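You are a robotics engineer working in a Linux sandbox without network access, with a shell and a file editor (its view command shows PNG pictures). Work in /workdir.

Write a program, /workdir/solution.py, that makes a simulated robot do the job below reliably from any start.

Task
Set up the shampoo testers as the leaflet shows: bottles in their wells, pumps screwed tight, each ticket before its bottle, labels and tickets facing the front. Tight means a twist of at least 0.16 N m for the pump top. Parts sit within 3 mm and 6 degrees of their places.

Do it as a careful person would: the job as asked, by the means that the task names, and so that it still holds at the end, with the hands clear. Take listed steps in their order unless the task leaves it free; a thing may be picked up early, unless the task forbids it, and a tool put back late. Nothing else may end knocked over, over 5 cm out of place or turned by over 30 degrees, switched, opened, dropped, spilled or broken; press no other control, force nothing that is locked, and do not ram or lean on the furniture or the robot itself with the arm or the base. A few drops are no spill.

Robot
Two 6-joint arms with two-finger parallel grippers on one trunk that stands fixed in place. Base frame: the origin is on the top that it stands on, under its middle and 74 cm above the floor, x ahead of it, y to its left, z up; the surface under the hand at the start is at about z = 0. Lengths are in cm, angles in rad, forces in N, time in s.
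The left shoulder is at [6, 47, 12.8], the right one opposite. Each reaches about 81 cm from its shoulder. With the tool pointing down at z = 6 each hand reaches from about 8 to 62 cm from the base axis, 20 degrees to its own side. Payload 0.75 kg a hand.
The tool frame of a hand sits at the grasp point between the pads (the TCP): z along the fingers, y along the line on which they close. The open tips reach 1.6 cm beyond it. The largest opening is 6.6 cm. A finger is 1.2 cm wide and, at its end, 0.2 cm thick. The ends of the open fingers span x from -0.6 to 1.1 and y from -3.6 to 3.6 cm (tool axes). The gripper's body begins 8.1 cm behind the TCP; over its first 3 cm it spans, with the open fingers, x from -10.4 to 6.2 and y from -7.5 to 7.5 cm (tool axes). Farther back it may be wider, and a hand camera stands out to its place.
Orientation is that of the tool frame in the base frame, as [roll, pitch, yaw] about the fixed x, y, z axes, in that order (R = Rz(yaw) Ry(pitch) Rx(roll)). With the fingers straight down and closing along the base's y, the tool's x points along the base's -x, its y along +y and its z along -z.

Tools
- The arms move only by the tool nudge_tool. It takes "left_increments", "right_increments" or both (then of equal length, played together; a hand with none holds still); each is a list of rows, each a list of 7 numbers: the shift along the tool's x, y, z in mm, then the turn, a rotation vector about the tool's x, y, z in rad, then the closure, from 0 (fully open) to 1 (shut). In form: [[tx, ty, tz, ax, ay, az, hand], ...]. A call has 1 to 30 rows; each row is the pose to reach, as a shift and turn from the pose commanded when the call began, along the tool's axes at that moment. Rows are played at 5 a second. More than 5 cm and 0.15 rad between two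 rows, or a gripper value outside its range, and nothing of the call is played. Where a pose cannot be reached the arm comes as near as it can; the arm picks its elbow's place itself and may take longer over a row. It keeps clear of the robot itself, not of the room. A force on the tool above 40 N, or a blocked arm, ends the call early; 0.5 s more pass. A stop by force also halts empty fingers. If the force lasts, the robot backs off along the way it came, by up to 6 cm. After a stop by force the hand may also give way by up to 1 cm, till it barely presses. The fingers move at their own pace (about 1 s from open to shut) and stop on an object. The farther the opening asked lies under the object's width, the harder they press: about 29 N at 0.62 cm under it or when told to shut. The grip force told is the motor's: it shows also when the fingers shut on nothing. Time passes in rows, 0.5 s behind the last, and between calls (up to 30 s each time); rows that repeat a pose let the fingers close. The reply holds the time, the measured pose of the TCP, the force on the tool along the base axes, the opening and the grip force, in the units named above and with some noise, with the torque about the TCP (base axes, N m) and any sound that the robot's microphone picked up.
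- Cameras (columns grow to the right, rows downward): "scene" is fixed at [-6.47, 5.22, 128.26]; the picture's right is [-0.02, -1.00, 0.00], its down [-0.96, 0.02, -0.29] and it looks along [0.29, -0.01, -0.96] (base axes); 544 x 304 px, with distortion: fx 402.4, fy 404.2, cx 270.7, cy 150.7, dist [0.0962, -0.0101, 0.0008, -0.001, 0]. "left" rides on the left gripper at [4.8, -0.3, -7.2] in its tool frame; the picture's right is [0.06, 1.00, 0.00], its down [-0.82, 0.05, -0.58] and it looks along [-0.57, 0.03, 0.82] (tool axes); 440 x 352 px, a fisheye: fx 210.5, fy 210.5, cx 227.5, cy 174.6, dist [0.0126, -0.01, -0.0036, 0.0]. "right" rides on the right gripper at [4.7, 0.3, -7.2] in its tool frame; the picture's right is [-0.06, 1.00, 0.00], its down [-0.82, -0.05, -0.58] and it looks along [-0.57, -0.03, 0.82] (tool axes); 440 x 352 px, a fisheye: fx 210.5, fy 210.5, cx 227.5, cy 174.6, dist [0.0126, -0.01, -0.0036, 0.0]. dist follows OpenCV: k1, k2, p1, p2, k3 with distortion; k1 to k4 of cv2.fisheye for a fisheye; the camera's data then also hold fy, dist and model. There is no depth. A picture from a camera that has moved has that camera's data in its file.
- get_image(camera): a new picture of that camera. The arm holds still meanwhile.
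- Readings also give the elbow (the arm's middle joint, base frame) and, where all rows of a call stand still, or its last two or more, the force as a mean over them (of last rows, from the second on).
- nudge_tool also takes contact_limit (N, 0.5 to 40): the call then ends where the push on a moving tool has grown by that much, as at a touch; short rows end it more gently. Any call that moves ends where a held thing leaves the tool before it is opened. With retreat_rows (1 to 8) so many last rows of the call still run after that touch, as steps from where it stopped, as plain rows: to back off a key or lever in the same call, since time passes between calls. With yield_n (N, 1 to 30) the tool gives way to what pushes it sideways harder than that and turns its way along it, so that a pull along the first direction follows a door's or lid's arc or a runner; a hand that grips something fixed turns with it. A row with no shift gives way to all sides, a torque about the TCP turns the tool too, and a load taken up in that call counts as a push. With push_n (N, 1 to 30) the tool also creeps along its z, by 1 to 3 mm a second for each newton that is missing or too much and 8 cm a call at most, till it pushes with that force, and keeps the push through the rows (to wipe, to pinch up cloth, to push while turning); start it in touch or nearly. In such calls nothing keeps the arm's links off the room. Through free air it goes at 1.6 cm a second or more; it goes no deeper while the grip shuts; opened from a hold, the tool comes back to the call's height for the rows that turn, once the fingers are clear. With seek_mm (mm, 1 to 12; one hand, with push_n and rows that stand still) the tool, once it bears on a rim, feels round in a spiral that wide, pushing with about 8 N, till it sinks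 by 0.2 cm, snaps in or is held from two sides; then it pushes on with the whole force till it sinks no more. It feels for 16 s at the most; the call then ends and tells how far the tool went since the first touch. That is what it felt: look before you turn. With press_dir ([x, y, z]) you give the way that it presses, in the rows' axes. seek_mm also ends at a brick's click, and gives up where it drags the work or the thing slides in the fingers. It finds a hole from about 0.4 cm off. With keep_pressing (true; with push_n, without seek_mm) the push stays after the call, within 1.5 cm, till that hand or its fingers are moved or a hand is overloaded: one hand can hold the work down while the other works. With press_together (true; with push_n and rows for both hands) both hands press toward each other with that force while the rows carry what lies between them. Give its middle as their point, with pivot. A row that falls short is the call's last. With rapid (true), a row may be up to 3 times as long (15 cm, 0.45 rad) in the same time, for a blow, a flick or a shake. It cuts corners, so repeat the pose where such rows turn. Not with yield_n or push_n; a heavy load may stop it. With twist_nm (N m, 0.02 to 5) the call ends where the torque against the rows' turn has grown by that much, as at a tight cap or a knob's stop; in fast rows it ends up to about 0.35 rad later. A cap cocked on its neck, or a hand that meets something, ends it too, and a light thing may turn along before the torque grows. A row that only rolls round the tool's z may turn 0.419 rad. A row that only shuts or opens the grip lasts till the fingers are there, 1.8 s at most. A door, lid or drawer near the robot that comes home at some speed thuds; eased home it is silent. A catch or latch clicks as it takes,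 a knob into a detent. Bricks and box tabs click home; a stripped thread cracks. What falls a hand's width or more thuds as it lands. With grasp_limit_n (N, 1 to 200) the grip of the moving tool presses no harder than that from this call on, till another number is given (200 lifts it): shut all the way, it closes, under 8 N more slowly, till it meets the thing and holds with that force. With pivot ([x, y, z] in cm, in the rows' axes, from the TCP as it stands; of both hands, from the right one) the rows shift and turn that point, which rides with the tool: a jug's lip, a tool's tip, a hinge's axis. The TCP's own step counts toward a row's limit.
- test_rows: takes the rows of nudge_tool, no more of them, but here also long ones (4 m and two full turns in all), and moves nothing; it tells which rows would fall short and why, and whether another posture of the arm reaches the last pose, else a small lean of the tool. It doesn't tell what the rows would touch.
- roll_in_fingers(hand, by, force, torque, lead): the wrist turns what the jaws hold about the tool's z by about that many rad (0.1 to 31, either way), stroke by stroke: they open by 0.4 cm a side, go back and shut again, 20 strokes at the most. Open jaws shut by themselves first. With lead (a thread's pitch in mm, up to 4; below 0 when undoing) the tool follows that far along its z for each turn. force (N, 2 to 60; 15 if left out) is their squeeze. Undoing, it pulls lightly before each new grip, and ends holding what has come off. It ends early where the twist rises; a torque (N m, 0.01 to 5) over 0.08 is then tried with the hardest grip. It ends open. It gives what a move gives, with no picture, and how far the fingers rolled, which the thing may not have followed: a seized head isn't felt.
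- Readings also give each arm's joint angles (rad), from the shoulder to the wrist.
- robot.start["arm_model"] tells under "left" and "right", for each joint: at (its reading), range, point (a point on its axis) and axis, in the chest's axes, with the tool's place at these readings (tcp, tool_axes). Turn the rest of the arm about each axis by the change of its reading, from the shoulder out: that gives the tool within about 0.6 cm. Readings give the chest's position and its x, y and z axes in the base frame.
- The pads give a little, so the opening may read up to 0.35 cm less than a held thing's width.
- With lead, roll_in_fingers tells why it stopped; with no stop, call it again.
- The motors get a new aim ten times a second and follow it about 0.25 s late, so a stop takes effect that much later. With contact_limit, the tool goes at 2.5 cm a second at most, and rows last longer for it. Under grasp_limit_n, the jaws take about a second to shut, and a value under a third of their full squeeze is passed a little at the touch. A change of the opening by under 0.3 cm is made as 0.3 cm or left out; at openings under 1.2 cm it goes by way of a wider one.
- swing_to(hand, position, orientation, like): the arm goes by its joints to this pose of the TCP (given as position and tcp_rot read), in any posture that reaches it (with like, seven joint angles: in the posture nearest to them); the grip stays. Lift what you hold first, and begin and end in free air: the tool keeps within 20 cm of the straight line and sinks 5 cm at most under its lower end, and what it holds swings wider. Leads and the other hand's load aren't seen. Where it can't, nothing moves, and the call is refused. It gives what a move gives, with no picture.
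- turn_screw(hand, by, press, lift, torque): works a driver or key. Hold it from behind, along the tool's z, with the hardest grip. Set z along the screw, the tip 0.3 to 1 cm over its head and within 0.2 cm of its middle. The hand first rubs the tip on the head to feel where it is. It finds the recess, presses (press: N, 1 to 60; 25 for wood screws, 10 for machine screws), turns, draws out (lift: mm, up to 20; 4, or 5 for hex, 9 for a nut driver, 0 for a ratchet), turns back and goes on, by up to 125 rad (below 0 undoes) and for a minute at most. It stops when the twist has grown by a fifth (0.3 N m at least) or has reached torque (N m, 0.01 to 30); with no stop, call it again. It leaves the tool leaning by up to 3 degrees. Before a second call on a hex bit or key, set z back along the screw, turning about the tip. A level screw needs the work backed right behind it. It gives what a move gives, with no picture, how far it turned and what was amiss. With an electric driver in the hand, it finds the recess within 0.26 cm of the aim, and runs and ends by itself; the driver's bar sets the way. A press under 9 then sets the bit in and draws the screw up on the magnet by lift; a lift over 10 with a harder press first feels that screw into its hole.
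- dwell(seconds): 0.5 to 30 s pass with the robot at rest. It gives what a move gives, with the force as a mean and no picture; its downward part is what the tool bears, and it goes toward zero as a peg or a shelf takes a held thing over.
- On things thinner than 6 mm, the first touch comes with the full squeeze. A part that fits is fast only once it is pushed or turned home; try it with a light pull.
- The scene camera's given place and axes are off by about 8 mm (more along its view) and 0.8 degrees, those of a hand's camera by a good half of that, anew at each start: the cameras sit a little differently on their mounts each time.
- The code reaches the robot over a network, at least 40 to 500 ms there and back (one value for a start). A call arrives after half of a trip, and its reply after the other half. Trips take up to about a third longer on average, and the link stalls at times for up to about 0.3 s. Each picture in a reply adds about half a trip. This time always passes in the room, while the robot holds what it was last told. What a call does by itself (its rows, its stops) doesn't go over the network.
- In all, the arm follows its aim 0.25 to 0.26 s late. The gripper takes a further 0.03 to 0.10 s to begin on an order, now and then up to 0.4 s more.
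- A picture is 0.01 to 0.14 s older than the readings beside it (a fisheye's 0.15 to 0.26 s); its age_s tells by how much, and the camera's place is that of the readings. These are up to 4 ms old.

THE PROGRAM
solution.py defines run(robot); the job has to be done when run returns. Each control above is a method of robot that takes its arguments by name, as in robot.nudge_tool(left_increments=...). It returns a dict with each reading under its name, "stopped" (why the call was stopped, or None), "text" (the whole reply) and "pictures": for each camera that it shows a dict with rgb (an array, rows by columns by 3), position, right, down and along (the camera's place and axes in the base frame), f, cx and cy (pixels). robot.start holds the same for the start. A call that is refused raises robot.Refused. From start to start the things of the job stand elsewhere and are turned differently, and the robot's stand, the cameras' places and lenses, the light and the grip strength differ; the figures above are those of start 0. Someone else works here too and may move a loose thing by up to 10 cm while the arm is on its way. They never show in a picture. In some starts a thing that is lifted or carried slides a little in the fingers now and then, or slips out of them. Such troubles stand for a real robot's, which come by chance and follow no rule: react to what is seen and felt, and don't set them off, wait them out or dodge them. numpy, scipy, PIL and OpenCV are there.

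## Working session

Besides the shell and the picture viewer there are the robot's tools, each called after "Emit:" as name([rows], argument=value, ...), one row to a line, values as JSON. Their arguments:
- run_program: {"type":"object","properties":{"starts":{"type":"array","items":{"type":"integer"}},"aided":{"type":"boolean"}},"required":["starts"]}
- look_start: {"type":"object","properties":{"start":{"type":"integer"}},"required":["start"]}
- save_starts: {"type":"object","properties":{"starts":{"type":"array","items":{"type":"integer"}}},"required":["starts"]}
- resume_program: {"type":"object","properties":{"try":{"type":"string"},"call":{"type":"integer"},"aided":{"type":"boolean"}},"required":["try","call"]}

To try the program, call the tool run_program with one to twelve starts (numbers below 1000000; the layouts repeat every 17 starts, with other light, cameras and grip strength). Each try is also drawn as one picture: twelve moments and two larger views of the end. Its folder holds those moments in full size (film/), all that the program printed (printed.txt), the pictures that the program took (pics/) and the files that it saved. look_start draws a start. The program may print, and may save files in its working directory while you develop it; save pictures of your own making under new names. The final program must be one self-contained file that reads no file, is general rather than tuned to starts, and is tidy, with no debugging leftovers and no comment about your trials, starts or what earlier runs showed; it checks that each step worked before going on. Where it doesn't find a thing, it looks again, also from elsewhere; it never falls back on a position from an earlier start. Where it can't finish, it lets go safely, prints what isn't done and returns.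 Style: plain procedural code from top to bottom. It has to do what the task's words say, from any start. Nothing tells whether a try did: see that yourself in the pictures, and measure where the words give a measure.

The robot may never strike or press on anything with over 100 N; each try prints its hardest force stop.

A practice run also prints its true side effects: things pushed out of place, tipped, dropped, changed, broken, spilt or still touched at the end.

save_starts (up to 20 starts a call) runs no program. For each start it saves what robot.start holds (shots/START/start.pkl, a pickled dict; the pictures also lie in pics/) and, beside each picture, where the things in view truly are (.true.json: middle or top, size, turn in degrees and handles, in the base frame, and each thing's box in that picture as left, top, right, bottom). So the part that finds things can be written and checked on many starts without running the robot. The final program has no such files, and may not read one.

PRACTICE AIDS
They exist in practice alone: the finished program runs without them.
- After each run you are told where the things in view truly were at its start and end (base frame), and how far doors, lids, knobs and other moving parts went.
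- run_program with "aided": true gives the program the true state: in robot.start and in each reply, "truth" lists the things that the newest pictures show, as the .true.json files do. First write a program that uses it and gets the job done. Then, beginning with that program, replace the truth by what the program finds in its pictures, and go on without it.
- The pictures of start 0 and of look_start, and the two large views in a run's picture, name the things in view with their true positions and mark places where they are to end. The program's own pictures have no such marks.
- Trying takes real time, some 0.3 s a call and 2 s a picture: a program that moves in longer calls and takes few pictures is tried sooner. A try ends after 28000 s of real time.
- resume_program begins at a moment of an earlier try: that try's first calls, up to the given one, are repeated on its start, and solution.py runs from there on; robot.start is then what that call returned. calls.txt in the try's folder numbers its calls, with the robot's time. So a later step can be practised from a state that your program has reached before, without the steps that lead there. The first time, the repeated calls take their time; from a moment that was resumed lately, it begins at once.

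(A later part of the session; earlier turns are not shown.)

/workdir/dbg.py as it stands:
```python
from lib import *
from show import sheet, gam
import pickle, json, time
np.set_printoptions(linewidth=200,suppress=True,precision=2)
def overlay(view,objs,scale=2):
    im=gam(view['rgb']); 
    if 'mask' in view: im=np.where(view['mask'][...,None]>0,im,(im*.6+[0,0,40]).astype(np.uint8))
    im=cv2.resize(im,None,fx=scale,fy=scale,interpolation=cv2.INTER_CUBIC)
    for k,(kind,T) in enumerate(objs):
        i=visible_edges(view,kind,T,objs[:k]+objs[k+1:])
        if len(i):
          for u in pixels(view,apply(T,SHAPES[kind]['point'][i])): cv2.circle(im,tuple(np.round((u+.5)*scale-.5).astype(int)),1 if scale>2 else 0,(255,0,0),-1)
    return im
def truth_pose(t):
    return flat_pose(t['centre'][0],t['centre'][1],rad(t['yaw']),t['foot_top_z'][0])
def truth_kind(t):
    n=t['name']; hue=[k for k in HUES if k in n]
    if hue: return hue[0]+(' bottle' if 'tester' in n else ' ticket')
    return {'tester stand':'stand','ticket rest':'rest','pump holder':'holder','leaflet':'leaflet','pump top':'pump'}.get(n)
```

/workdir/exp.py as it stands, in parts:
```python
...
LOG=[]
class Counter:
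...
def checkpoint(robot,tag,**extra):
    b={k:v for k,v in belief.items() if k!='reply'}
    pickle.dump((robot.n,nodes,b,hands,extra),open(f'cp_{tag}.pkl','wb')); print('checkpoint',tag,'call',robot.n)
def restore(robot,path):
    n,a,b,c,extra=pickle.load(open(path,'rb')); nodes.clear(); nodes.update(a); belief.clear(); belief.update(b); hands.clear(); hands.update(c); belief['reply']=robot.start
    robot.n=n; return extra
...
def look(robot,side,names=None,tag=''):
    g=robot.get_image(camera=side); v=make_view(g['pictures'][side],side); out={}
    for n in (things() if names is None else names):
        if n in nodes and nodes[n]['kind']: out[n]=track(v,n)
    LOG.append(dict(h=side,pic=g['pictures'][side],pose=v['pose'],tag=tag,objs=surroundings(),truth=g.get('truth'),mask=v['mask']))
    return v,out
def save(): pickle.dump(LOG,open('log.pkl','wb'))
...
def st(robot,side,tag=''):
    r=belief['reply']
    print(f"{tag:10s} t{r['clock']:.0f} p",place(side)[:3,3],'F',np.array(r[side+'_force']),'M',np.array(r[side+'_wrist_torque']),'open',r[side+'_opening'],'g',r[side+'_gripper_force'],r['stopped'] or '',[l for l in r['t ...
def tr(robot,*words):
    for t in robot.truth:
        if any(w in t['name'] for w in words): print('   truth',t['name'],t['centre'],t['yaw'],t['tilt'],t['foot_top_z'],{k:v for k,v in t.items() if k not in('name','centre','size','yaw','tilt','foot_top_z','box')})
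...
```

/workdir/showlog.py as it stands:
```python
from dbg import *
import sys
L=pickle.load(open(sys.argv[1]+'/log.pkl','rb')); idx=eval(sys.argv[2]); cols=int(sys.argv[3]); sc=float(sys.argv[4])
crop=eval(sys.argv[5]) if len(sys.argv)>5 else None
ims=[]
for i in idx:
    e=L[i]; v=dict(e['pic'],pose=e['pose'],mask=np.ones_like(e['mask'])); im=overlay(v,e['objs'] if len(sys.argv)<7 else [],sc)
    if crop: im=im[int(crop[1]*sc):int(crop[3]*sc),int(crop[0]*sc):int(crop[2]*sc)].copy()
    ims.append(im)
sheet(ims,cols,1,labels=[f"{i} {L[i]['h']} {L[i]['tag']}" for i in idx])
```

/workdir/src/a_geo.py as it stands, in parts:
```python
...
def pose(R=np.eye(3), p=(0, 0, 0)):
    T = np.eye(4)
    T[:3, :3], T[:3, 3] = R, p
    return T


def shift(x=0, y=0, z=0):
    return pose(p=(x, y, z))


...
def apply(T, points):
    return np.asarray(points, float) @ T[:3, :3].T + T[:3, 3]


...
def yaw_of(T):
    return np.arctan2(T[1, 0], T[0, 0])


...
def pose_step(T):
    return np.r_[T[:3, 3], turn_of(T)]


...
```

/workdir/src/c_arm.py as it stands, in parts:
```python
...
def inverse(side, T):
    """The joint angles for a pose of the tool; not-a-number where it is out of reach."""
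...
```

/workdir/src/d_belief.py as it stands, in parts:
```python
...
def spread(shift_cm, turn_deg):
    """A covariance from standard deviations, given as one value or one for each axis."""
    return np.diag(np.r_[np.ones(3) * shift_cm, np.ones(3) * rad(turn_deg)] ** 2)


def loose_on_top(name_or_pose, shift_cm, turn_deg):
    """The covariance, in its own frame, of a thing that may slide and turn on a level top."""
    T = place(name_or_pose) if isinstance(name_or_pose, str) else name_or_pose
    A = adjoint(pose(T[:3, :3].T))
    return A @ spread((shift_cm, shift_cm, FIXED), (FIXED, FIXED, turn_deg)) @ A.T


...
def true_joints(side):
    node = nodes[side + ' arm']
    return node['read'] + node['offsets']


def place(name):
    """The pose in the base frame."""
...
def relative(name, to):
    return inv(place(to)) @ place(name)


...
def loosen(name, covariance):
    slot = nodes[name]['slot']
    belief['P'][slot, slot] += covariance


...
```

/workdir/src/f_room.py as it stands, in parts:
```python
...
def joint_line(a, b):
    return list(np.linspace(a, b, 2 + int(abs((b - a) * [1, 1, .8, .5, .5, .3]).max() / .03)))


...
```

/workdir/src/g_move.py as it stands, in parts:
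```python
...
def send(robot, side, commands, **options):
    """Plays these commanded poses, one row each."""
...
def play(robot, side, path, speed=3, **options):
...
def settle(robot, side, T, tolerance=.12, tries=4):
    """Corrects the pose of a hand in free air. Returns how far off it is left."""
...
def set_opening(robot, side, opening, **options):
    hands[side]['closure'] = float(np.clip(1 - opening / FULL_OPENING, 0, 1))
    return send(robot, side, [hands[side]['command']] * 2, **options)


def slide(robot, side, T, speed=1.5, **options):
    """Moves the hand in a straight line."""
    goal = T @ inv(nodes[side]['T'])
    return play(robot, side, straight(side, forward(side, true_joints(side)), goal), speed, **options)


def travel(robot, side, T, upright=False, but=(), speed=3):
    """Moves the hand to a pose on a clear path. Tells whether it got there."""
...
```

View /workdir/tmp/a.png

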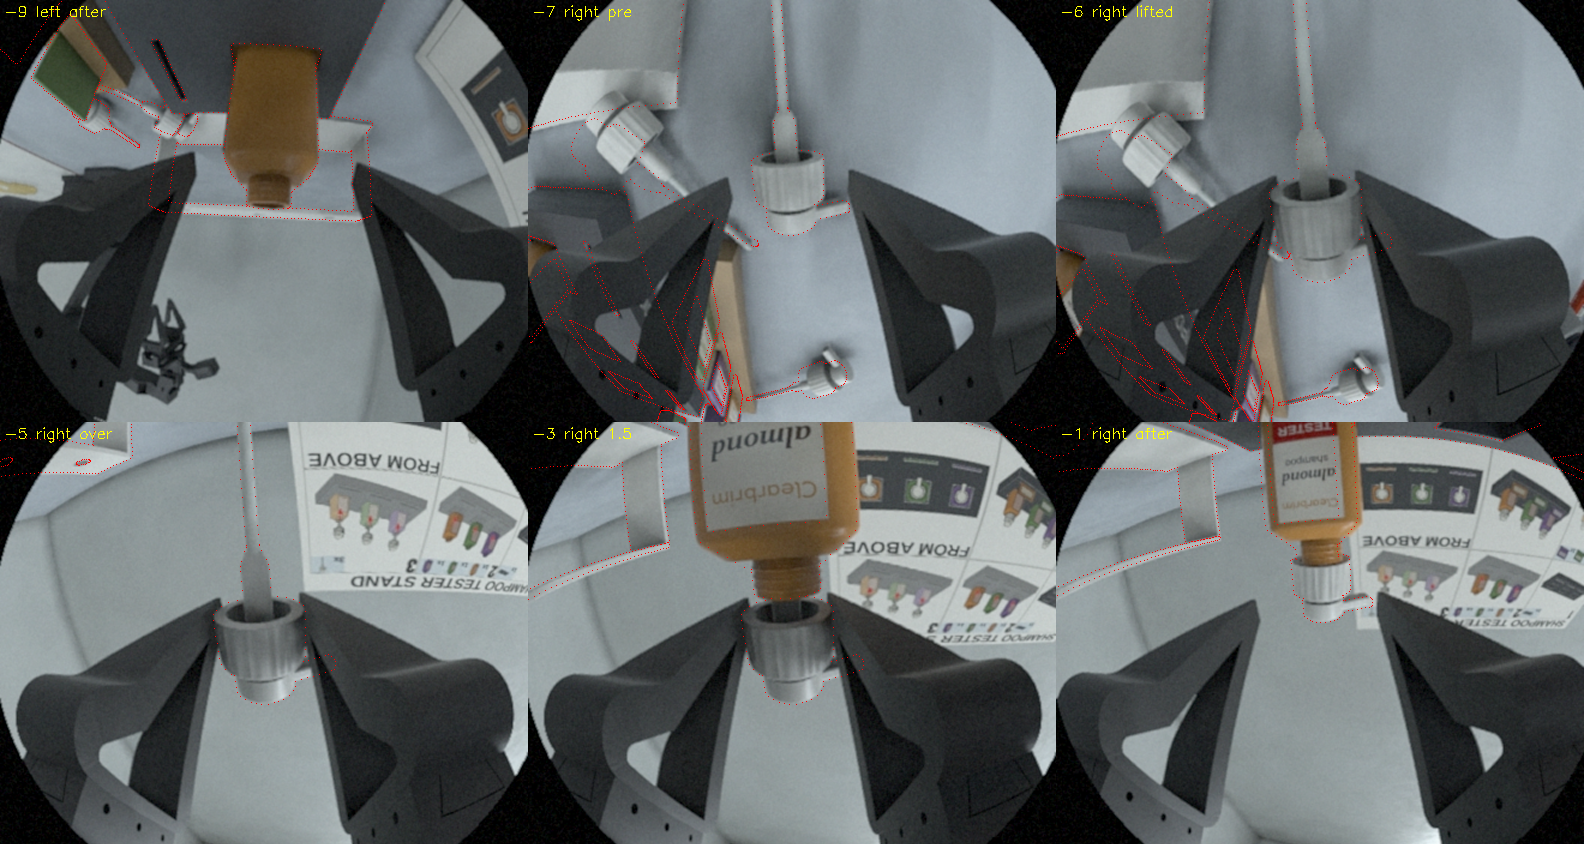

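```bash
cd /workdir && cat > solution.py <<'E'
import sys; sys.path.insert(0,'/workdir')
from exp2 import *
def run(robot):
    robot=Counter(robot); restore(robot,'/workdir/runs/013_start0/cp_dropped.pkl'); LOG.clear()
    s='right'; name='pump 1'; B=place('almond bottle'); P=place(name)
    def tool(yaw,z): return pose(rz(yaw)@DOWN,apply(place('almond bottle'),[0,0,z]))
    nozzle=yaw_of(P)-np.pi/2
    yaws=[nozzle,nozzle+np.pi]; q5=[inverse(s,tool(y,12))[5] for y in yaws]; print(q5)
    yaw=yaws[int(np.argmin(q5))]
    print(travel(robot,s,tool(yaw,17))); loosen(name,spread(.1,5)); v,o=look(robot,s,[name,'almond bottle','stand'],'top'); print([f['quality'] for f in o.values()],pose_step(relative(name,'almond bottle')))
    slide(robot,s,tool(yaw,10.37+1.8)); print(settle(robot,s,tool(yaw,10.37+1.8),.08)); look(robot,s,[],'at'); st(robot,s,'at')
    set_opening(robot,s,0,grasp_limit_n=20); st(robot,s,'shut'); look(robot,s,[],'shut'); tr(robot,'pump top')
    checkpoint(robot,'gripped',yaw=yaw)
    slide(robot,s,tool(yaw,10.37+1.8-.4)); st(robot,s,'pressed')
    C=hands[s]['command']
    for k in range(10):
        r=send(robot,s,[C@pose(rz(.5*k+.125*j)) for j in (1,2,3,4)]); st(robot,s,f'turn {k}'); print('    q5',true_joints(s)[5])
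        if k%3==2: look(robot,s,[],f'turn{k}'); print([(t['centre'],t['yaw'],t['tilt']) for t in robot.truth if t['centre'][2]>5 and t['name'] in('pump top','almond tester')])
        if true_joints(s)[5]>2.5 or abs(r[s+'_wrist_torque'][2])>.3: break
    checkpoint(robot,'turned'); print(r['text']); save()
E
```

```text
(no output)
```

Emit:
resume_program(try="013_start0", call=92, aided=true)

```text
start 0: the program ran to its end; ended at 212 s after 20 calls; force stops 0; side effects: ts pump1 is still touched; picture: runs/014_start0/film.png
truly, at the start (base frame, cm): tester stand middle [40.1, -0.7, 1.7], turned -93.0 degrees; wild fig tester middle [33.3, 19.0, 5.3], turned -68.0 degrees; wild fig ticket middle [28.6, 0.0, 3.1], turned -93.0 degrees; olive leaf tester middle [46.2, 30.6, 5.3], turned -146.0 degrees; olive leaf ticket middle [28.2, -7.5, 3.1], turned -93.0 degrees; almond tester middle [23.0, 23.1, 5.3], turned 61.0 degrees; almond ticket middle [29.1, 7.4, 3.1], turned -93.0 degrees; pump top middle [23.0, 3.6, 1.3], turned -50.0 degrees; pump top middle [22.6, -19.7, 1.3], turned -175.0 degrees; pump top middle [29.2, -15.6, 0.8], turned 51.0 degrees; ticket rest middle [28.6, 0.0, 1.1], turned -93.0 degrees; pump holder middle [39.7, -24.2, 4.9], turned -93.0 degrees; leaflet middle [61.2, 10.6, 13.3], turned -92.0 degrees; lane divider middle [36.5, 42.0, 5.9], turned 0.0 degrees; divider rest middle [36.5, 42.0, 1.5], turned 0.0 degrees
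truly, at the end (base frame, cm): tester stand middle [40.1, -0.7, 1.7], turned -93.0 degrees; wild fig tester middle [33.3, 19.0, 5.3], turned -68.0 degrees; wild fig ticket middle [28.6, 0.0, 3.1], turned -93.0 degrees; olive leaf tester middle [46.2, 30.6, 5.3], turned -146.0 degrees; olive leaf ticket middle [28.2, -7.5, 3.1], turned -93.0 degrees; almond tester middle [41.4, -10.3, 6.1], turned -96.0 degrees; almond ticket middle [29.1, 7.4, 3.1], turned -93.0 degrees; pump top middle [23.0, 3.6, 1.3], turned -50.0 degrees; pump top middle [41.1, -10.9, 8.1], turned -24.0 degrees; pump top middle [29.2, -15.6, 0.8], turned 51.0 degrees; pump holder middle [39.7, -24.2, 4.9], turned -93.0 degrees; ticket rest middle [28.6, 0.0, 1.1], turned -93.0 degrees; new bud box middle [28.0, 53.2, 3.8], turned 86.0 degrees; lane divider middle [36.5, 42.0, 5.9], turned 0.0 degrees; leaflet middle [61.2, 10.6, 13.3], turned -92.0 degrees; new bud box middle [36.8, 53.2, 3.8], turned -93.0 degrees
[np.float64(-0.24175685524168483), np.float64(2.899835798348109)]
True
[np.float64(0.6073695597897466), np.float64(0.843590102717905), np.float64(0.821002120555962)] [ 0.1   0.27 10.47 -0.1  -0.07 -2.08]
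0.1097645350598243
at         t199 p [ 41.39 -10.36  12.96] F [6.3 6.1 0.9] M [-0.01  0.06  0.06] open 4.64 g 0.0  []
shut       t202 p [ 41.3  -10.34  12.97] F [ 5.9  5.  -0.2] M [0.01 0.04 0.03] open 3.02 g 17.3  []
   truth pump top [23.0, 3.6, 1.3] -50.0 90 [-1.1, 3.6] {}
   truth pump top [41.8, -9.6, 8.2] 147.0 0 [2.5, 14.0] {}
   truth pump top [29.2, -15.6, 0.8] 51.0 80 [-2.8, 4.4] {}
checkpoint gripped call 103
pressed    t203 p [ 41.38 -10.34  12.93] F [3.9 2.7 8.6] M [-0.08  0.11 -0.07] open 3.02 g 17.3  []
turn 0     t204 p [ 41.35 -10.39  12.91] F [ 0.9 -0.6  4.5] M [-0.03 -0.12  0.1 ] open 3.02 g 17.0  []
    q5 0.24303557210911544
turn 1     t206 p [ 41.32 -10.42  12.89] F [1.9 1.4 5.9] M [-0.06 -0.06  0.1 ] open 3.02 g 17.5  []
    q5 0.7433803901307685
turn 2     t207 p [ 41.31 -10.44  12.86] F [-3.1 -4.   3.9] M [ 0.03 -0.11  0.07] open 3.02 g 17.2  []
    q5 1.248008066387628
[([41.4, -10.3, 6.1], -96.0, 0), ([42.0, -10.6, 8.1], 62.0, 0)]
turn 3     t209 p [ 41.3  -10.45  12.84] F [-2.1 -2.2  2.4] M [ 0.01 -0.1   0.1 ] open 3.02 g 17.2  []
    q5 1.745742094868276
turn 4     t210 p [ 41.34 -10.44  12.83] F [2.7 3.4 6.9] M [-0.02  0.09  0.08] open 3.02 g 17.4  []
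    q5 2.2460151733100604
turn 5     t212 p [ 41.34 -10.44  12.8 ] F [3.5 3.  7. ] M [-0.06  0.03  0.09] open 3.02 g 16.8  []
    q5 2.7488255905223573
[([41.4, -10.3, 6.1], -96.0, 0), ([41.1, -10.9, 8.1], -24.0, 0)]
checkpoint turned call 112
clock: 212.1
left_position: [20.27, 45.35, 27.13]
left_tcp_rot: [3.121, 0.023, -3.056]
left_force: [0.5, 0.8, -1.0]
left_wrist_torque: [-0.05, -0.02, -0.02]
left_opening: 6.16
left_gripper_force: 0.0
left_joint angles: [0.15, -0.709, 0.0, 2.023, -0.026, 1.812, 0.229]
left_elbow: [-8.79, 49.22, 39.51]
right_position: [41.33, -10.04, 12.8]
right_tcp_rot: [3.134, -0.018, 1.173]
right_force: [3.5, 3.0, 7.0]
right_wrist_torque: [-0.06, 0.03, 0.09]
right_opening: 3.02
right_gripper_force: 16.8
right_joint angles: [0.808, 0.553, 0.0, 1.1, 0.0, 1.47, 2.775]
right_elbow: [20.4, -31.89, 35.21]
right joints allow a turn about the tool's z of: [0.175, -5.76]
chest position: [-0.01, -0.0, 12.8]
chest axes: [[1.0, 0.0, 0.0001], [0.0, 1.0, 0.0], [-0.0001, 0.0, 1.0]]
```

```bash
cd /workdir && head -n 32 runs/014_start0/printed.txt | cut -c1-200; python showlog.py runs/014_start0 "range(len(L))" 3 1.1
```

```text
[np.float64(-0.24175685524168483), np.float64(2.899835798348109)]
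True
[np.float64(0.6073695597897466), np.float64(0.843590102717905), np.float64(0.821002120555962)] [ 0.1   0.27 10.47 -0.1  -0.07 -2.08]
0.1097645350598243
at         t199 p [ 41.39 -10.36  12.96] F [6.3 6.1 0.9] M [-0.01  0.06  0.06] open 4.64 g 0.0  []
shut       t202 p [ 41.3  -10.34  12.97] F [ 5.9  5.  -0.2] M [0.01 0.04 0.03] open 3.02 g 17.3  []
   truth pump top [23.0, 3.6, 1.3] -50.0 90 [-1.1, 3.6] {}
   truth pump top [41.8, -9.6, 8.2] 147.0 0 [2.5, 14.0] {}
   truth pump top [29.2, -15.6, 0.8] 51.0 80 [-2.8, 4.4] {}
checkpoint gripped call 103
pressed    t203 p [ 41.38 -10.34  12.93] F [3.9 2.7 8.6] M [-0.08  0.11 -0.07] open 3.02 g 17.3  []
turn 0     t204 p [ 41.35 -10.39  12.91] F [ 0.9 -0.6  4.5] M [-0.03 -0.12  0.1 ] open 3.02 g 17.0  []
    q5 0.24303557210911544
turn 1     t206 p [ 41.32 -10.42  12.89] F [1.9 1.4 5.9] M [-0.06 -0.06  0.1 ] open 3.02 g 17.5  []
    q5 0.7433803901307685
turn 2     t207 p [ 41.31 -10.44  12.86] F [-3.1 -4.   3.9] M [ 0.03 -0.11  0.07] open 3.02 g 17.2  []
    q5 1.248008066387628
[([41.4, -10.3, 6.1], -96.0, 0), ([42.0, -10.6, 8.1], 62.0, 0)]
turn 3     t209 p [ 41.3  -10.45  12.84] F [-2.1 -2.2  2.4] M [ 0.01 -0.1   0.1 ] open 3.02 g 17.2  []
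    q5 1.745742094868276
turn 4     t210 p [ 41.34 -10.44  12.83] F [2.7 3.4 6.9] M [-0.02  0.09  0.08] open 3.02 g 17.4  []
    q5 2.2460151733100604
turn 5     t212 p [ 41.34 -10.44  12.8 ] F [3.5 3.  7. ] M [-0.06  0.03  0.09] open 3.02 g 16.8  []
    q5 2.7488255905223573
[([41.4, -10.3, 6.1], -96.0, 0), ([41.1, -10.9, 8.1], -24.0, 0)]
checkpoint turned call 112
clock: 212.1
left_position: [20.27, 45.35, 27.13]
left_tcp_rot: [3.121, 0.023, -3.056]
left_force: [0.5, 0.8, -1.0]
left_wrist_torque: [-0.05, -0.02, -0.02]
left_opening: 6.16
```

View /workdir/tmp/a.png

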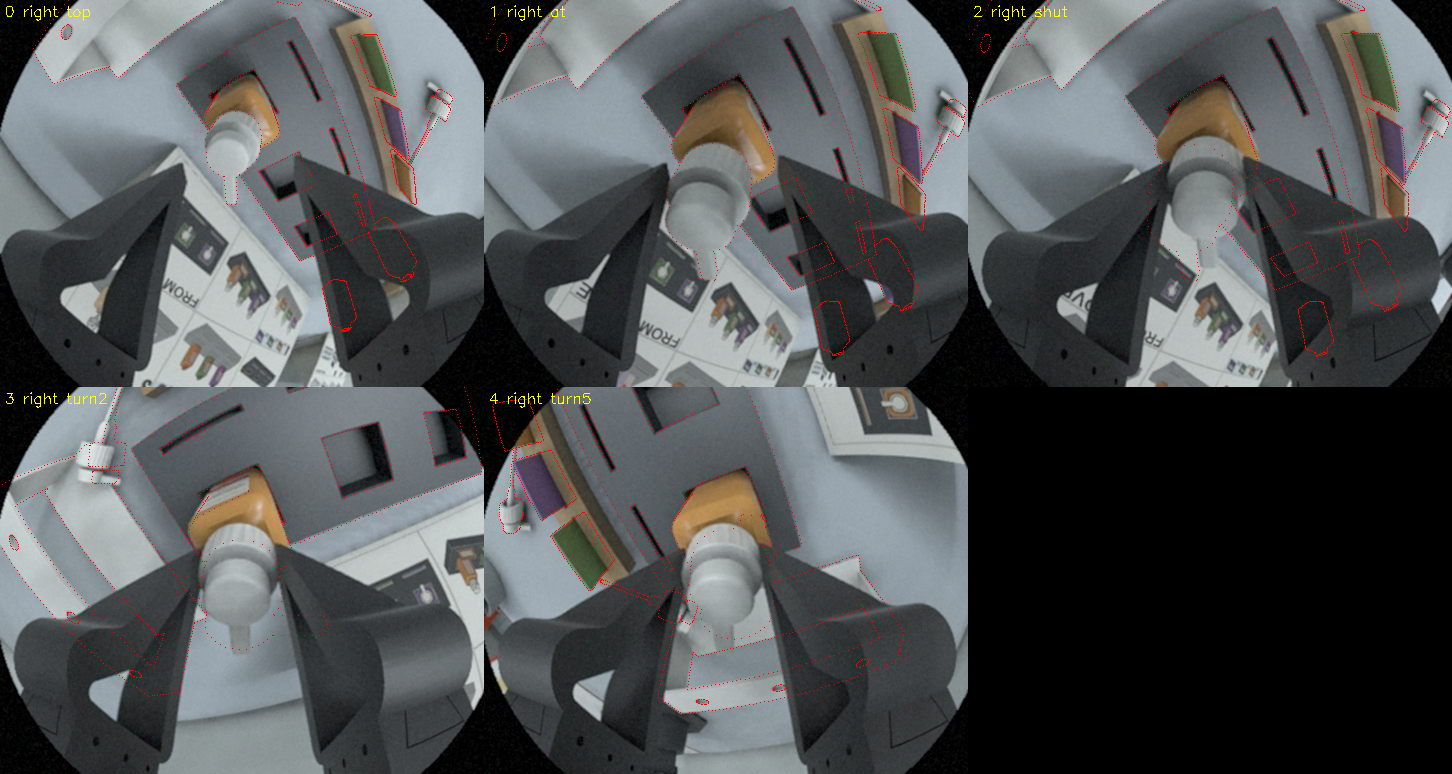

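```bash
cd /workdir && cat > solution.py <<'E'
import sys; sys.path.insert(0,'/workdir')
from exp2 import *
def run(robot):
    robot=Counter(robot); restore(robot,'/workdir/runs/014_start0/cp_turned.pkl'); LOG.clear()
    s='right'; name='pump 1'
    def tool(yaw,z): return pose(rz(yaw)@DOWN,apply(place('almond bottle'),[0,0,z]))
    def show(): print([(t['centre'],t['yaw'],t['tilt']) for t in robot.truth if t['centre'][2]>5 and t['name'] in('pump top','almond tester') or t['name']=='tester stand'])
    for stroke in range(4):
        T=place(s); yaw=yaw_of(T@inv(pose(DOWN))); q=true_joints(s)
        set_opening(robot,s,5); slide(robot,s,shift(z=3.6)@T)
        a=true_joints(s); b=a.copy(); b[5]=-2.85; play(robot,s,joint_line(a,b),4); print('back by',a[5]-b[5])
        yaw=yaw_of(place(s)@inv(pose(DOWN)))
        slide(robot,s,tool(yaw,9.6+1.8)); settle(robot,s,tool(yaw,9.6+1.8),.1); look(robot,s,[],'at'); show()
        set_opening(robot,s,0,grasp_limit_n=25); checkpoint(robot,f'stroke{stroke}')
        C=hands[s]['command']@shift(z=.3); done=0; tight=0
        while true_joints(s)[5]<2.7:
            d=.5 if not tight else .05
            r=send(robot,s,[C@pose(rz(done+d*j/4)) for j in (1,2,3,4)],**({} if tight else dict(twist_nm=.1))); done+=d
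            print(f"{done:.2f} q5 {true_joints(s)[5]:.3f} z {place(s)[2,3]:.2f} M {r[s+'_wrist_torque'][2]} Fz {r[s+'_force'][2]}",r['stopped'],r['text'].split('chest axes')[1].split('\n')[1:])
            if r['stopped']: checkpoint(robot,'tight'); print(r['text'][:300]); look(robot,s,[],'stop'); show(); save(); return
E
```

```text
(no output)
```

Emit:
resume_program(try="014_start0", call=112, aided=true)

```text
start 0: the program ran to its end; ended at 279 s after 37 calls; force stops 0; side effects: ts pump1 is still touched; ts bottle2 is still touched; picture: runs/015_start0/film.png
truly, at the start (base frame, cm): tester stand middle [40.1, -0.7, 1.7], turned -93.0 degrees; wild fig tester middle [33.3, 19.0, 5.3], turned -68.0 degrees; wild fig ticket middle [28.6, 0.0, 3.1], turned -93.0 degrees; olive leaf tester middle [46.2, 30.6, 5.3], turned -146.0 degrees; olive leaf ticket middle [28.2, -7.5, 3.1], turned -93.0 degrees; almond tester middle [23.0, 23.1, 5.3], turned 61.0 degrees; almond ticket middle [29.1, 7.4, 3.1], turned -93.0 degrees; pump top middle [23.0, 3.6, 1.3], turned -50.0 degrees; pump top middle [22.6, -19.7, 1.3], turned -175.0 degrees; pump top middle [29.2, -15.6, 0.8], turned 51.0 degrees; ticket rest middle [28.6, 0.0, 1.1], turned -93.0 degrees; pump holder middle [39.7, -24.2, 4.9], turned -93.0 degrees; leaflet middle [61.2, 10.6, 13.3], turned -92.0 degrees; lane divider middle [36.5, 42.0, 5.9], turned 0.0 degrees; divider rest middle [36.5, 42.0, 1.5], turned 0.0 degrees
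truly, at the end (base frame, cm): tester stand middle [40.1, -0.7, 1.7], turned -93.0 degrees; wild fig tester middle [33.3, 19.0, 5.3], turned -68.0 degrees; wild fig ticket middle [28.6, 0.0, 3.1], turned -93.0 degrees; olive leaf tester middle [46.2, 30.6, 5.3], turned -146.0 degrees; olive leaf ticket middle [28.2, -7.5, 3.1], turned -93.0 degrees; almond tester middle [41.3, -10.1, 6.2], turned -96.0 degrees; almond ticket middle [29.1, 7.4, 3.1], turned -93.0 degrees; pump top middle [23.0, 3.6, 1.3], turned -50.0 degrees; pump top middle [40.5, -10.2, 7.8], turned -76.0 degrees; pump top middle [29.2, -15.6, 0.8], turned 51.0 degrees; pump holder middle [39.7, -24.2, 4.9], turned -93.0 degrees; ticket rest middle [28.6, 0.0, 1.1], turned -93.0 degrees; new bud box middle [28.0, 53.2, 3.8], turned 86.0 degrees; lane divider middle [36.5, 42.0, 5.9], turned 0.0 degrees; leaflet middle [61.2, 10.6, 13.3], turned -92.0 degrees; new bud box middle [36.8, 53.2, 3.8], turned -93.0 degrees
back by 5.594790237183137
[([40.1, -0.7, 1.7], -93.0, 0), ([41.4, -10.3, 6.1], -96.0, 0), ([41.1, -10.9, 8.1], -24.0, 0)]
checkpoint stroke0 call 122
0.50 q5 -2.367 z 12.31 M 0.06 Fz 4.4 None []
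1.00 q5 -1.865 z 12.30 M 0.1 Fz 6.8 None []
1.50 q5 -1.371 z 12.28 M 0.1 Fz 5.6 None []
2.00 q5 -0.862 z 12.27 M 0.1 Fz 5.7 None []
2.50 q5 -0.366 z 12.27 M 0.1 Fz 0.9 None []
3.00 q5 0.135 z 12.27 M 0.09 Fz 1.8 None []
3.50 q5 0.630 z 12.24 M 0.08 Fz 5.3 None []
4.00 q5 1.129 z 12.23 M 0.12 Fz 3.4 None []
4.50 q5 1.633 z 12.20 M 0.08 Fz 3.3 None []
5.00 q5 2.138 z 12.11 M 0.07 Fz -0.4 None []
5.50 q5 2.638 z 12.08 M 0.09 Fz 0.0 None []
6.00 q5 3.022 z 12.05 M 0.07 Fz 0.4 None []
back by 5.760172638529333
[([40.1, -0.7, 1.7], -93.0, 0), ([41.3, -10.3, 6.1], -98.0, 0), ([41.4, -11.0, 7.8], 2.0, 0)]
checkpoint stroke1 call 145
0.50 q5 -2.594 z 11.91 M 0.05 Fz 5.8 None []
1.00 q5 -2.094 z 11.86 M 0.07 Fz 4.5 None []
1.50 q5 -1.615 z 11.87 M -0.03 Fz -1.5 stopped in row 4 (right hand): the torque grew by the amount asked; the commanded pose is now the measured one ['stopped in row 4 (right hand): the torque grew by the amount asked; the commanded pose is now the measured one']
checkpoint tight call 148
clock: 279.0
left_position: [20.26, 45.36, 27.13]
left_tcp_rot: [3.121, 0.023, -3.054]
left_force: [0.5, 0.4, -0.4]
left_wrist_torque: [-0.02, -0.02, -0.02]
left_opening: 6.16
left_gripper_force: 0.2
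left_joint angles: [0.15, -0.709, 0.0, 2.023, -0.026, 1.812, 0.23]
left_elbow: [-8.79, 49.22, 39.51]
[([40.1, -0.7, 1.7], -93.0, 0), ([41.3, -10.1, 6.2], -96.0, 3), ([40.5, -10.2, 7.8], -76.0, 3)]
```

```bash
cd /workdir && cat > solution.py <<'E'
import sys; sys.path.insert(0,'/workdir')
from exp2 import *
def run(robot):
    robot=Counter(robot); restore(robot,'/workdir/runs/015_start0/cp_stroke1.pkl'); LOG.clear()
    s='right'; name='pump 1'
    def show(): print([(t['centre'],t['yaw'],t['tilt']) for t in robot.truth if t['centre'][2]>5 and t['name'] in('pump top','almond tester') or t['name']=='tester stand'])
    C=hands[s]['command']@shift(z=.15); r=send(robot,s,[C@pose(rz(.125*j)) for j in range(1,8)]); done=.875; q0=true_joints(s)[5]-done
    for k in range(30):
        done+=.06; r=send(robot,s,[C@pose(rz(done))]*4)
        print(f"{done:.2f} lag {done+q0-true_joints(s)[5]:.3f} z {place(s)[2,3]:.2f} M {r[s+'_wrist_torque'][2]} Fz {r[s+'_force'][2]}",r['stopped'] or '',r['text'].split('chest axes')[1].split('\n')[1:] or '')
        if k%4==3: look(robot,s,[],''); show()
    print(r['text'][:700]); save()
E
```

```text
(no output)
```

Emit:
resume_program(try="015_start0", call=145, aided=true)

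```text
start 0: the program ran to its end; ended at 321 s after 38 calls; force stops 0; side effects: ts pump1 is still touched; ts bottle2 is still touched; picture: runs/016_start0/film.png
truly, at the start (base frame, cm): tester stand middle [40.1, -0.7, 1.7], turned -93.0 degrees; wild fig tester middle [33.3, 19.0, 5.3], turned -68.0 degrees; wild fig ticket middle [28.6, 0.0, 3.1], turned -93.0 degrees; olive leaf tester middle [46.2, 30.6, 5.3], turned -146.0 degrees; olive leaf ticket middle [28.2, -7.5, 3.1], turned -93.0 degrees; almond tester middle [23.0, 23.1, 5.3], turned 61.0 degrees; almond ticket middle [29.1, 7.4, 3.1], turned -93.0 degrees; pump top middle [23.0, 3.6, 1.3], turned -50.0 degrees; pump top middle [22.6, -19.7, 1.3], turned -175.0 degrees; pump top middle [29.2, -15.6, 0.8], turned 51.0 degrees; ticket rest middle [28.6, 0.0, 1.1], turned -93.0 degrees; pump holder middle [39.7, -24.2, 4.9], turned -93.0 degrees; leaflet middle [61.2, 10.6, 13.3], turned -92.0 degrees; lane divider middle [36.5, 42.0, 5.9], turned 0.0 degrees; divider rest middle [36.5, 42.0, 1.5], turned 0.0 degrees
truly, at the end (base frame, cm): tester stand middle [40.1, -0.7, 1.7], turned -93.0 degrees; wild fig tester middle [33.3, 19.0, 5.3], turned -68.0 degrees; wild fig ticket middle [28.6, 0.0, 3.1], turned -93.0 degrees; olive leaf tester middle [46.2, 30.6, 5.3], turned -146.0 degrees; olive leaf ticket middle [28.2, -7.5, 3.1], turned -93.0 degrees; almond tester middle [41.5, -10.1, 6.2], turned -97.0 degrees; almond ticket middle [29.1, 7.4, 3.1], turned -93.0 degrees; pump top middle [23.0, 3.6, 1.3], turned -50.0 degrees; pump top middle [41.0, -9.5, 7.8], turned -137.0 degrees; pump top middle [29.2, -15.6, 0.8], turned 51.0 degrees; pump holder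 middle [39.7, -24.2, 4.9], turned -93.0 degrees; ticket rest middle [28.6, 0.0, 1.1], turned -93.0 degrees; new bud box middle [28.0, 53.2, 3.8], turned 86.0 degrees; lane divider middle [36.5, 42.0, 5.9], turned 0.0 degrees; leaflet middle [61.2, 10.6, 13.3], turned -92.0 degrees; new bud box middle [36.8, 53.2, 3.8], turned -93.0 degrees
 0.000 z 11.91 M 0.09 Fz 0.0  
1.06 lag -0.002 z 11.92 M 0.09 Fz 5.2  
1.12 lag -0.002 z 11.92 M 0.06 Fz 2.1  
[([40.1, -0.7, 1.7], -93.0, 0), ([41.2, -10.1, 6.2], -97.0, 3), ([40.5, -10.5, 7.9], -56.0, 3)]
1.18 lag -0.008 z 11.91 M 0.09 Fz 2.8  
1.24 lag -0.006 z 11.89 M 0.12 Fz 4.4  
1.30 lag 0.001 z 11.89 M 0.1 Fz 5.0  
1.36 lag 0.003 z 11.88 M 0.12 Fz 3.7  
[([40.1, -0.7, 1.7], -93.0, 0), ([41.2, -10.1, 6.2], -97.0, 3), ([40.5, -10.3, 7.8], -70.0, 3)]
1.42 lag 0.007 z 11.86 M 0.25 Fz 3.4  
1.48 lag 0.004 z 11.85 M 0.33 Fz 3.5  
1.54 lag 0.001 z 11.86 M 0.27 Fz 4.3  
1.60 lag 0.004 z 11.86 M 0.34 Fz 1.8  
[([40.1, -0.7, 1.7], -93.0, 0), ([41.2, -10.1, 6.2], -97.0, 3), ([40.5, -10.2, 7.8], -80.0, 3)]
1.66 lag 0.009 z 11.87 M 0.33 Fz 4.2  
1.72 lag 0.009 z 11.88 M 0.41 Fz 5.5  
1.78 lag 0.010 z 11.87 M 0.41 Fz 5.6  
1.84 lag 0.006 z 11.87 M 0.42 Fz 5.5  
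[([40.1, -0.7, 1.7], -93.0, 0), ([41.3, -10.1, 6.2], -96.0, 3), ([40.6, -10.0, 7.8], -89.0, 3)]
1.90 lag 0.006 z 11.86 M 0.43 Fz 4.5  
1.96 lag 0.011 z 11.85 M 0.46 Fz 4.0  
2.02 lag 0.010 z 11.87 M 0.48 Fz 2.9  
2.08 lag 0.007 z 11.87 M 0.46 Fz 4.2  
[([40.1, -0.7, 1.7], -93.0, 0), ([41.4, -10.1, 6.2], -96.0, 3), ([40.7, -9.9, 7.8], -103.0, 3)]
2.14 lag 0.006 z 11.89 M 0.28 Fz -0.1  
2.20 lag 0.005 z 11.89 M 0.31 Fz 0.9  
2.26 lag 0.008 z 11.89 M 0.44 Fz 3.6  
2.32 lag 0.017 z 11.88 M 0.65 Fz 5.8  
[([40.1, -0.7, 1.7], -93.0, 0), ([41.4, -10.1, 6.2], -97.0, 3), ([40.8, -9.7, 7.8], -116.0, 3)]
2.38 lag 0.016 z 11.88 M 0.66 Fz 5.9  
2.44 lag 0.018 z 11.88 M 0.63 Fz 7.1  
2.50 lag 0.015 z 11.88 M 0.65 Fz 5.4  
2.56 lag 0.017 z 11.87 M 0.68 Fz 4.6  
[([40.1, -0.7, 1.7], -93.0, 0), ([41.4, -10.1, 6.2], -97.0, 3), ([40.9, -9.6, 7.8], -129.0, 3)]
2.62 lag 0.017 z 11.88 M 0.51 Fz 3.1  
2.68 lag 0.006 z 11.88 M 0.24 Fz 4.4  
clock: 321.2
left_position: [20.24, 45.38, 27.13]
left_tcp_rot: [3.121, 0.023, -3.054]
left_force: [0.8, 0.6, -0.2]
left_mean force: [-0.06, -0.04, -0.07]
left_wrist_torque: [-0.01, -0.02, -0.04]
left_opening: 6.16
left_gripper_force: 0.1
left_joint angles: [0.15, -0.709, 0.0, 2.023, -0.026, 1.812, 0.23]
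left_elbow: [-8.8, 49.2, 39.5]
right_position: [41.24, -10.45, 11.87]
right_tcp_rot: [-3.12, -0.015, -1.925]
right_force: [-2.4, -7.2, 4.4]
right_mean force: [-3.54, -7.88, 4.56]
right_wrist_torque: [-0.45, 0.25, 0.24]
right_opening: 2.74
right_gripper_force: 23.1
right_joint angles: [0.813, 0.564, 0.0, 1.112, -0.026, 1.473, -0.4]
right_elbow: [20.51, -31.69, 34.99]
right joints allow a turn
```

```bash
cd /workdir && head -n 38 runs/016_start0/printed.txt | cut -c1-200
```

```text
0.94 lag -0.007 z 11.90 M 0.08 Fz 2.9  
1.00 lag 0.000 z 11.91 M 0.09 Fz 0.0  
1.06 lag -0.002 z 11.92 M 0.09 Fz 5.2  
1.12 lag -0.002 z 11.92 M 0.06 Fz 2.1  
[([40.1, -0.7, 1.7], -93.0, 0), ([41.2, -10.1, 6.2], -97.0, 3), ([40.5, -10.5, 7.9], -56.0, 3)]
1.18 lag -0.008 z 11.91 M 0.09 Fz 2.8  
1.24 lag -0.006 z 11.89 M 0.12 Fz 4.4  
1.30 lag 0.001 z 11.89 M 0.1 Fz 5.0  
1.36 lag 0.003 z 11.88 M 0.12 Fz 3.7  
[([40.1, -0.7, 1.7], -93.0, 0), ([41.2, -10.1, 6.2], -97.0, 3), ([40.5, -10.3, 7.8], -70.0, 3)]
1.42 lag 0.007 z 11.86 M 0.25 Fz 3.4  
1.48 lag 0.004 z 11.85 M 0.33 Fz 3.5  
1.54 lag 0.001 z 11.86 M 0.27 Fz 4.3  
1.60 lag 0.004 z 11.86 M 0.34 Fz 1.8  
[([40.1, -0.7, 1.7], -93.0, 0), ([41.2, -10.1, 6.2], -97.0, 3), ([40.5, -10.2, 7.8], -80.0, 3)]
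1.66 lag 0.009 z 11.87 M 0.33 Fz 4.2  
1.72 lag 0.009 z 11.88 M 0.41 Fz 5.5  
1.78 lag 0.010 z 11.87 M 0.41 Fz 5.6  
1.84 lag 0.006 z 11.87 M 0.42 Fz 5.5  
[([40.1, -0.7, 1.7], -93.0, 0), ([41.3, -10.1, 6.2], -96.0, 3), ([40.6, -10.0, 7.8], -89.0, 3)]
1.90 lag 0.006 z 11.86 M 0.43 Fz 4.5  
1.96 lag 0.011 z 11.85 M 0.46 Fz 4.0  
2.02 lag 0.010 z 11.87 M 0.48 Fz 2.9  
2.08 lag 0.007 z 11.87 M 0.46 Fz 4.2  
[([40.1, -0.7, 1.7], -93.0, 0), ([41.4, -10.1, 6.2], -96.0, 3), ([40.7, -9.9, 7.8], -103.0, 3)]
2.14 lag 0.006 z 11.89 M 0.28 Fz -0.1  
2.20 lag 0.005 z 11.89 M 0.31 Fz 0.9  
2.26 lag 0.008 z 11.89 M 0.44 Fz 3.6  
2.32 lag 0.017 z 11.88 M 0.65 Fz 5.8  
[([40.1, -0.7, 1.7], -93.0, 0), ([41.4, -10.1, 6.2], -97.0, 3), ([40.8, -9.7, 7.8], -116.0, 3)]
2.38 lag 0.016 z 11.88 M 0.66 Fz 5.9  
2.44 lag 0.018 z 11.88 M 0.63 Fz 7.1  
2.50 lag 0.015 z 11.88 M 0.65 Fz 5.4  
2.56 lag 0.017 z 11.87 M 0.68 Fz 4.6  
[([40.1, -0.7, 1.7], -93.0, 0), ([41.4, -10.1, 6.2], -97.0, 3), ([40.9, -9.6, 7.8], -129.0, 3)]
2.62 lag 0.017 z 11.88 M 0.51 Fz 3.1  
2.68 lag 0.006 z 11.88 M 0.24 Fz 4.4  
clock: 321.2
```

```bash
cd /workdir && cat > solution.py <<'E'
import sys; sys.path.insert(0,'/workdir')
from exp2 import *
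def odd(r): return [l for l in r['text'].split('\n') if not l.startswith(('left','right','clock','chest'))] or ''
def run(robot):
    robot=Counter(robot); restore(robot,'/workdir/runs/015_start0/cp_stroke1.pkl'); LOG.clear()
    s='right'; name='pump 1'
    def show(): print([(t['centre'],t['yaw'],t['tilt']) for t in robot.truth if t['centre'][2]>5 and t['name'] in('pump top','almond tester') or t['name']=='tester stand'])
    def tool(yaw,z): return pose(rz(yaw)@DOWN,apply(place('almond bottle'),[0,0,z]))
    yaw=yaw_of(place(s)@inv(pose(DOWN))); look(robot,s,[],'low'); show()
    set_opening(robot,s,4.5); look(robot,s,[],'open'); show(); slide(robot,s,tool(yaw,13)); loosen('almond bottle',loose_on_top('almond bottle',.15,3)); look(robot,s,['almond bottle','stand'],'up'); print(pose_step(relative('almond bottle','stand')))
    slide(robot,s,tool(yaw,11.5)); print(settle(robot,s,tool(yaw,11.5),.08)); set_opening(robot,s,0,grasp_limit_n=25); st(robot,s); look(robot,s,[],'shut'); show(); checkpoint(robot,'clean')
    C=hands[s]['command']@shift(z=.15); r=send(robot,s,[C@pose(rz(.125*j)) for j in range(1,10)]); done=1.125; q0=true_joints(s)[5]-done
    for k in range(32):
        done+=.06; r=send(robot,s,[C@pose(rz(done))]*4)
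        print(f"{done:.2f} lag {done+q0-true_joints(s)[5]:.3f} z {place(s)[2,3]:.2f} M {r[s+'_wrist_torque'][2]} F {r[s+'_mean force']} {r[s+'_opening']}",odd(r))
        if k%4==3: look(robot,s,[],''); show()
    save()
E
```

```text
(no output)
```

Emit:
resume_program(try="015_start0", call=145, aided=true)

```text
start 0: the program ran to its end; ended at 337 s after 53 calls; force stops 0; side effects: ts pump1 is still touched; picture: runs/017_start0/film.png
truly, at the start (base frame, cm): tester stand middle [40.1, -0.7, 1.7], turned -93.0 degrees; wild fig tester middle [33.3, 19.0, 5.3], turned -68.0 degrees; wild fig ticket middle [28.6, 0.0, 3.1], turned -93.0 degrees; olive leaf tester middle [46.2, 30.6, 5.3], turned -146.0 degrees; olive leaf ticket middle [28.2, -7.5, 3.1], turned -93.0 degrees; almond tester middle [23.0, 23.1, 5.3], turned 61.0 degrees; almond ticket middle [29.1, 7.4, 3.1], turned -93.0 degrees; pump top middle [23.0, 3.6, 1.3], turned -50.0 degrees; pump top middle [22.6, -19.7, 1.3], turned -175.0 degrees; pump top middle [29.2, -15.6, 0.8], turned 51.0 degrees; ticket rest middle [28.6, 0.0, 1.1], turned -93.0 degrees; pump holder middle [39.7, -24.2, 4.9], turned -93.0 degrees; leaflet middle [61.2, 10.6, 13.3], turned -92.0 degrees; lane divider middle [36.5, 42.0, 5.9], turned 0.0 degrees; divider rest middle [36.5, 42.0, 1.5], turned 0.0 degrees
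truly, at the end (base frame, cm): tester stand middle [40.3, -0.6, 1.7], turned -93.0 degrees; wild fig tester middle [33.3, 19.0, 5.3], turned -68.0 degrees; wild fig ticket middle [28.6, 0.0, 3.1], turned -93.0 degrees; olive leaf tester middle [46.2, 30.6, 5.3], turned -146.0 degrees; olive leaf ticket middle [28.2, -7.5, 3.1], turned -93.0 degrees; almond tester middle [42.1, -9.7, 6.4], turned -93.0 degrees; almond ticket middle [29.1, 7.4, 3.1], turned -93.0 degrees; pump top middle [23.0, 3.6, 1.3], turned -50.0 degrees; pump top middle [41.6, -9.4, 8.1], turned -98.0 degrees; pump top middle [29.2, -15.6, 0.8], turned 51.0 degrees; pump holder middle [39.7, -24.2, 4.9], turned -93.0 degrees; ticket rest middle [28.6, 0.0, 1.1], turned -93.0 degrees; new bud box middle [28.0, 53.2, 3.8], turned 86.0 degrees; lane divider middle [36.5, 42.0, 5.9], turned 0.0 degrees; leaflet middle [61.2, 10.6, 13.3], turned -92.0 degrees; new bud box middle [36.8, 53.2, 3.8], turned -93.0 degrees
), ([40.7, -10.5, 7.8], -61.0, 1)]
1.43 lag -0.005 z 11.84 M 0.19 F [-2.87, -7.81, 11.76] 2.59 
1.49 lag 0.001 z 11.84 M 0.25 F [-4.2, -9.04, 8.98] 2.57 
1.55 lag -0.001 z 11.90 M 0.29 F [1.72, -3.97, 13.33] 2.54 
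1.61 lag -0.000 z 11.91 M 0.27 F [-3.5, -9.13, 9.61] 2.54 
[([40.1, -0.7, 1.7], -93.0, 0), ([41.3, -10.1, 6.2], -95.0, 4), ([40.7, -10.2, 7.9], -66.0, 4)]
1.67 lag 0.001 z 11.92 M 0.33 F [-2.27, -8.05, 11.43] 2.54 
1.73 lag 0.006 z 11.92 M 0.36 F [-1.57, -7.46, 13.35] 2.52 
1.79 lag 0.004 z 11.96 M 0.34 F [-3.06, -9.0, 12.2] 2.43 
1.85 lag 0.009 z 12.01 M 0.34 F [-1.19, -7.42, 12.95] 2.38 
[([40.1, -0.7, 1.7], -93.0, 0), ([41.4, -10.0, 6.2], -94.0, 5), ([40.8, -10.0, 7.9], -72.0, 5)]
1.91 lag 0.007 z 12.02 M 0.36 F [-2.74, -8.81, 13.73] 2.34 
1.97 lag -0.004 z 12.07 M 0.27 F [-2.71, -8.76, 12.66] 2.14 
2.03 lag 0.006 z 12.07 M 0.34 F [-3.31, -10.53, 12.94] 2.12 
2.09 lag 0.003 z 12.09 M 0.38 F [-5.81, -13.15, 12.11] 2.09 
[([40.1, -0.7, 1.7], -93.0, 0), ([41.6, -9.9, 6.3], -93.0, 7), ([41.0, -9.8, 8.0], -77.0, 7)]
2.15 lag 0.002 z 12.11 M 0.22 F [-2.1, -8.5, 15.69] 2.02 
2.21 lag 0.002 z 12.11 M 0.32 F [-5.49, -12.82, 13.03] 1.94 
2.27 lag -0.003 z 12.16 M 0.35 F [-4.22, -11.44, 15.65] 1.85 
2.33 lag 0.000 z 12.19 M 0.32 F [-4.37, -11.43, 15.39] 1.76 
[([40.1, -0.7, 1.7], -93.0, 0), ([41.7, -9.9, 6.3], -93.0, 8), ([41.1, -9.7, 8.0], -87.0, 8)]
2.39 lag -0.001 z 12.20 M 0.31 F [-5.43, -13.14, 14.96] 1.67 
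2.45 lag -0.004 z 12.22 M 0.21 F [-6.88, -14.22, 15.12] 1.57 
2.51 lag -0.008 z 12.25 M 0.21 F [-8.97, -15.56, 14.97] 1.4 
2.57 lag -0.000 z 12.27 M 0.41 F [-9.35, -15.72, 16.13] 1.28 
[([40.1, -0.7, 1.7], -93.0, 0), ([41.8, -9.9, 6.4], -93.0, 10), ([41.3, -9.6, 8.1], -94.0, 10)]
2.63 lag 0.008 z 12.25 M 0.37 F [-9.59, -15.94, 15.73] 1.17 
2.69 lag -0.003 z 12.27 M 0.22 F [-12.28, -17.94, 14.8] 0.94 
2.75 lag -0.002 z 12.28 M 0.16 F [-13.72, -18.77, 15.54] 0.77 
2.81 lag 0.001 z 12.31 M 0.24 F [-11.22, -16.08, 16.55] 0.61 
[([40.2, -0.7, 1.8], -93.0, 1), ([42.0, -9.8, 6.4], -93.0, 10), ([41.5, -9.5, 8.1], -99.0, 10)]
2.87 lag -0.007 z 12.31 M 0.0 F [-9.78, -14.17, 16.58] 0.0 ['stopped in row 3 (right hand): the held thing left the tool; the commanded pose is now the measured one']
2.93 lag 0.004 z 12.32 M 0.09 F [-2.24, -2.61, -0.34] 0.0 
2.99 lag 0.005 z 12.32 M 0.02 F [-0.29, -0.09, 2.03] 0.0 
3.05 lag 0.002 z 12.31 M 0.08 F [-0.02, 0.54, 5.41] 0.0 
[([40.3, -0.6, 1.7], -93.0, 0), ([42.1, -9.7, 6.4], -93.0, 10), ([41.6, -9.4, 8.1], -98.0, 10)]
```

```bash
cd /workdir && head -n 32 runs/017_start0/printed.txt | cut -c1-200;  python showlog.py runs/017_start0 "[0,1,2,3,6,9]" 3 2 "(100,40,340,280)" x
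```

```text
[([40.1, -0.7, 1.7], -93.0, 0), ([41.1, -10.1, 6.2], -93.0, 3), ([41.1, -10.8, 7.9], 7.0, 3)]
[([40.1, -0.7, 1.7], -93.0, 0), ([41.3, -10.4, 6.1], -96.0, 0), ([41.4, -11.1, 7.8], 5.0, 0)]
[ 9.48  1.78  0.89 -0.    0.01 -0.02]
1.0395771147409008
           t285 p [41.59 -9.93 11.69] F [-3.4 -4.2  4.2] M [-0.04 -0.08 -0.04] open 2.92 g 21.9  []
[([40.1, -0.7, 1.7], -93.0, 0), ([41.3, -10.2, 6.1], -93.0, 1), ([41.3, -10.9, 7.8], 0.0, 1)]
checkpoint clean call 157
1.19 lag -0.006 z 11.77 M 0.2 F [-1.26, -5.82, 9.71] 2.66 
1.25 lag -0.009 z 11.77 M 0.14 F [-1.1, -6.13, 9.58] 2.66 
1.31 lag -0.001 z 11.77 M 0.27 F [1.58, -3.34, 12.72] 2.66 
1.37 lag -0.000 z 11.80 M 0.23 F [-1.68, -7.41, 10.59] 2.66 
[([40.1, -0.7, 1.7], -93.0, 0), ([41.3, -10.2, 6.1], -95.0, 1), ([40.7, -10.5, 7.8], -61.0, 1)]
1.43 lag -0.005 z 11.84 M 0.19 F [-2.87, -7.81, 11.76] 2.59 
1.49 lag 0.001 z 11.84 M 0.25 F [-4.2, -9.04, 8.98] 2.57 
1.55 lag -0.001 z 11.90 M 0.29 F [1.72, -3.97, 13.33] 2.54 
1.61 lag -0.000 z 11.91 M 0.27 F [-3.5, -9.13, 9.61] 2.54 
[([40.1, -0.7, 1.7], -93.0, 0), ([41.3, -10.1, 6.2], -95.0, 4), ([40.7, -10.2, 7.9], -66.0, 4)]
1.67 lag 0.001 z 11.92 M 0.33 F [-2.27, -8.05, 11.43] 2.54 
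1.73 lag 0.006 z 11.92 M 0.36 F [-1.57, -7.46, 13.35] 2.52 
1.79 lag 0.004 z 11.96 M 0.34 F [-3.06, -9.0, 12.2] 2.43 
1.85 lag 0.009 z 12.01 M 0.34 F [-1.19, -7.42, 12.95] 2.38 
[([40.1, -0.7, 1.7], -93.0, 0), ([41.4, -10.0, 6.2], -94.0, 5), ([40.8, -10.0, 7.9], -72.0, 5)]
1.91 lag 0.007 z 12.02 M 0.36 F [-2.74, -8.81, 13.73] 2.34 
1.97 lag -0.004 z 12.07 M 0.27 F [-2.71, -8.76, 12.66] 2.14 
2.03 lag 0.006 z 12.07 M 0.34 F [-3.31, -10.53, 12.94] 2.12 
2.09 lag 0.003 z 12.09 M 0.38 F [-5.81, -13.15, 12.11] 2.09 
[([40.1, -0.7, 1.7], -93.0, 0), ([41.6, -9.9, 6.3], -93.0, 7), ([41.0, -9.8, 8.0], -77.0, 7)]
2.15 lag 0.002 z 12.11 M 0.22 F [-2.1, -8.5, 15.69] 2.02 
2.21 lag 0.002 z 12.11 M 0.32 F [-5.49, -12.82, 13.03] 1.94 
2.27 lag -0.003 z 12.16 M 0.35 F [-4.22, -11.44, 15.65] 1.85 
2.33 lag 0.000 z 12.19 M 0.32 F [-4.37, -11.43, 15.39] 1.76 
[([40.1, -0.7, 1.7], -93.0, 0), ([41.7, -9.9, 6.3], -93.0, 8), ([41.1, -9.7, 8.0], -87.0, 8)]
```

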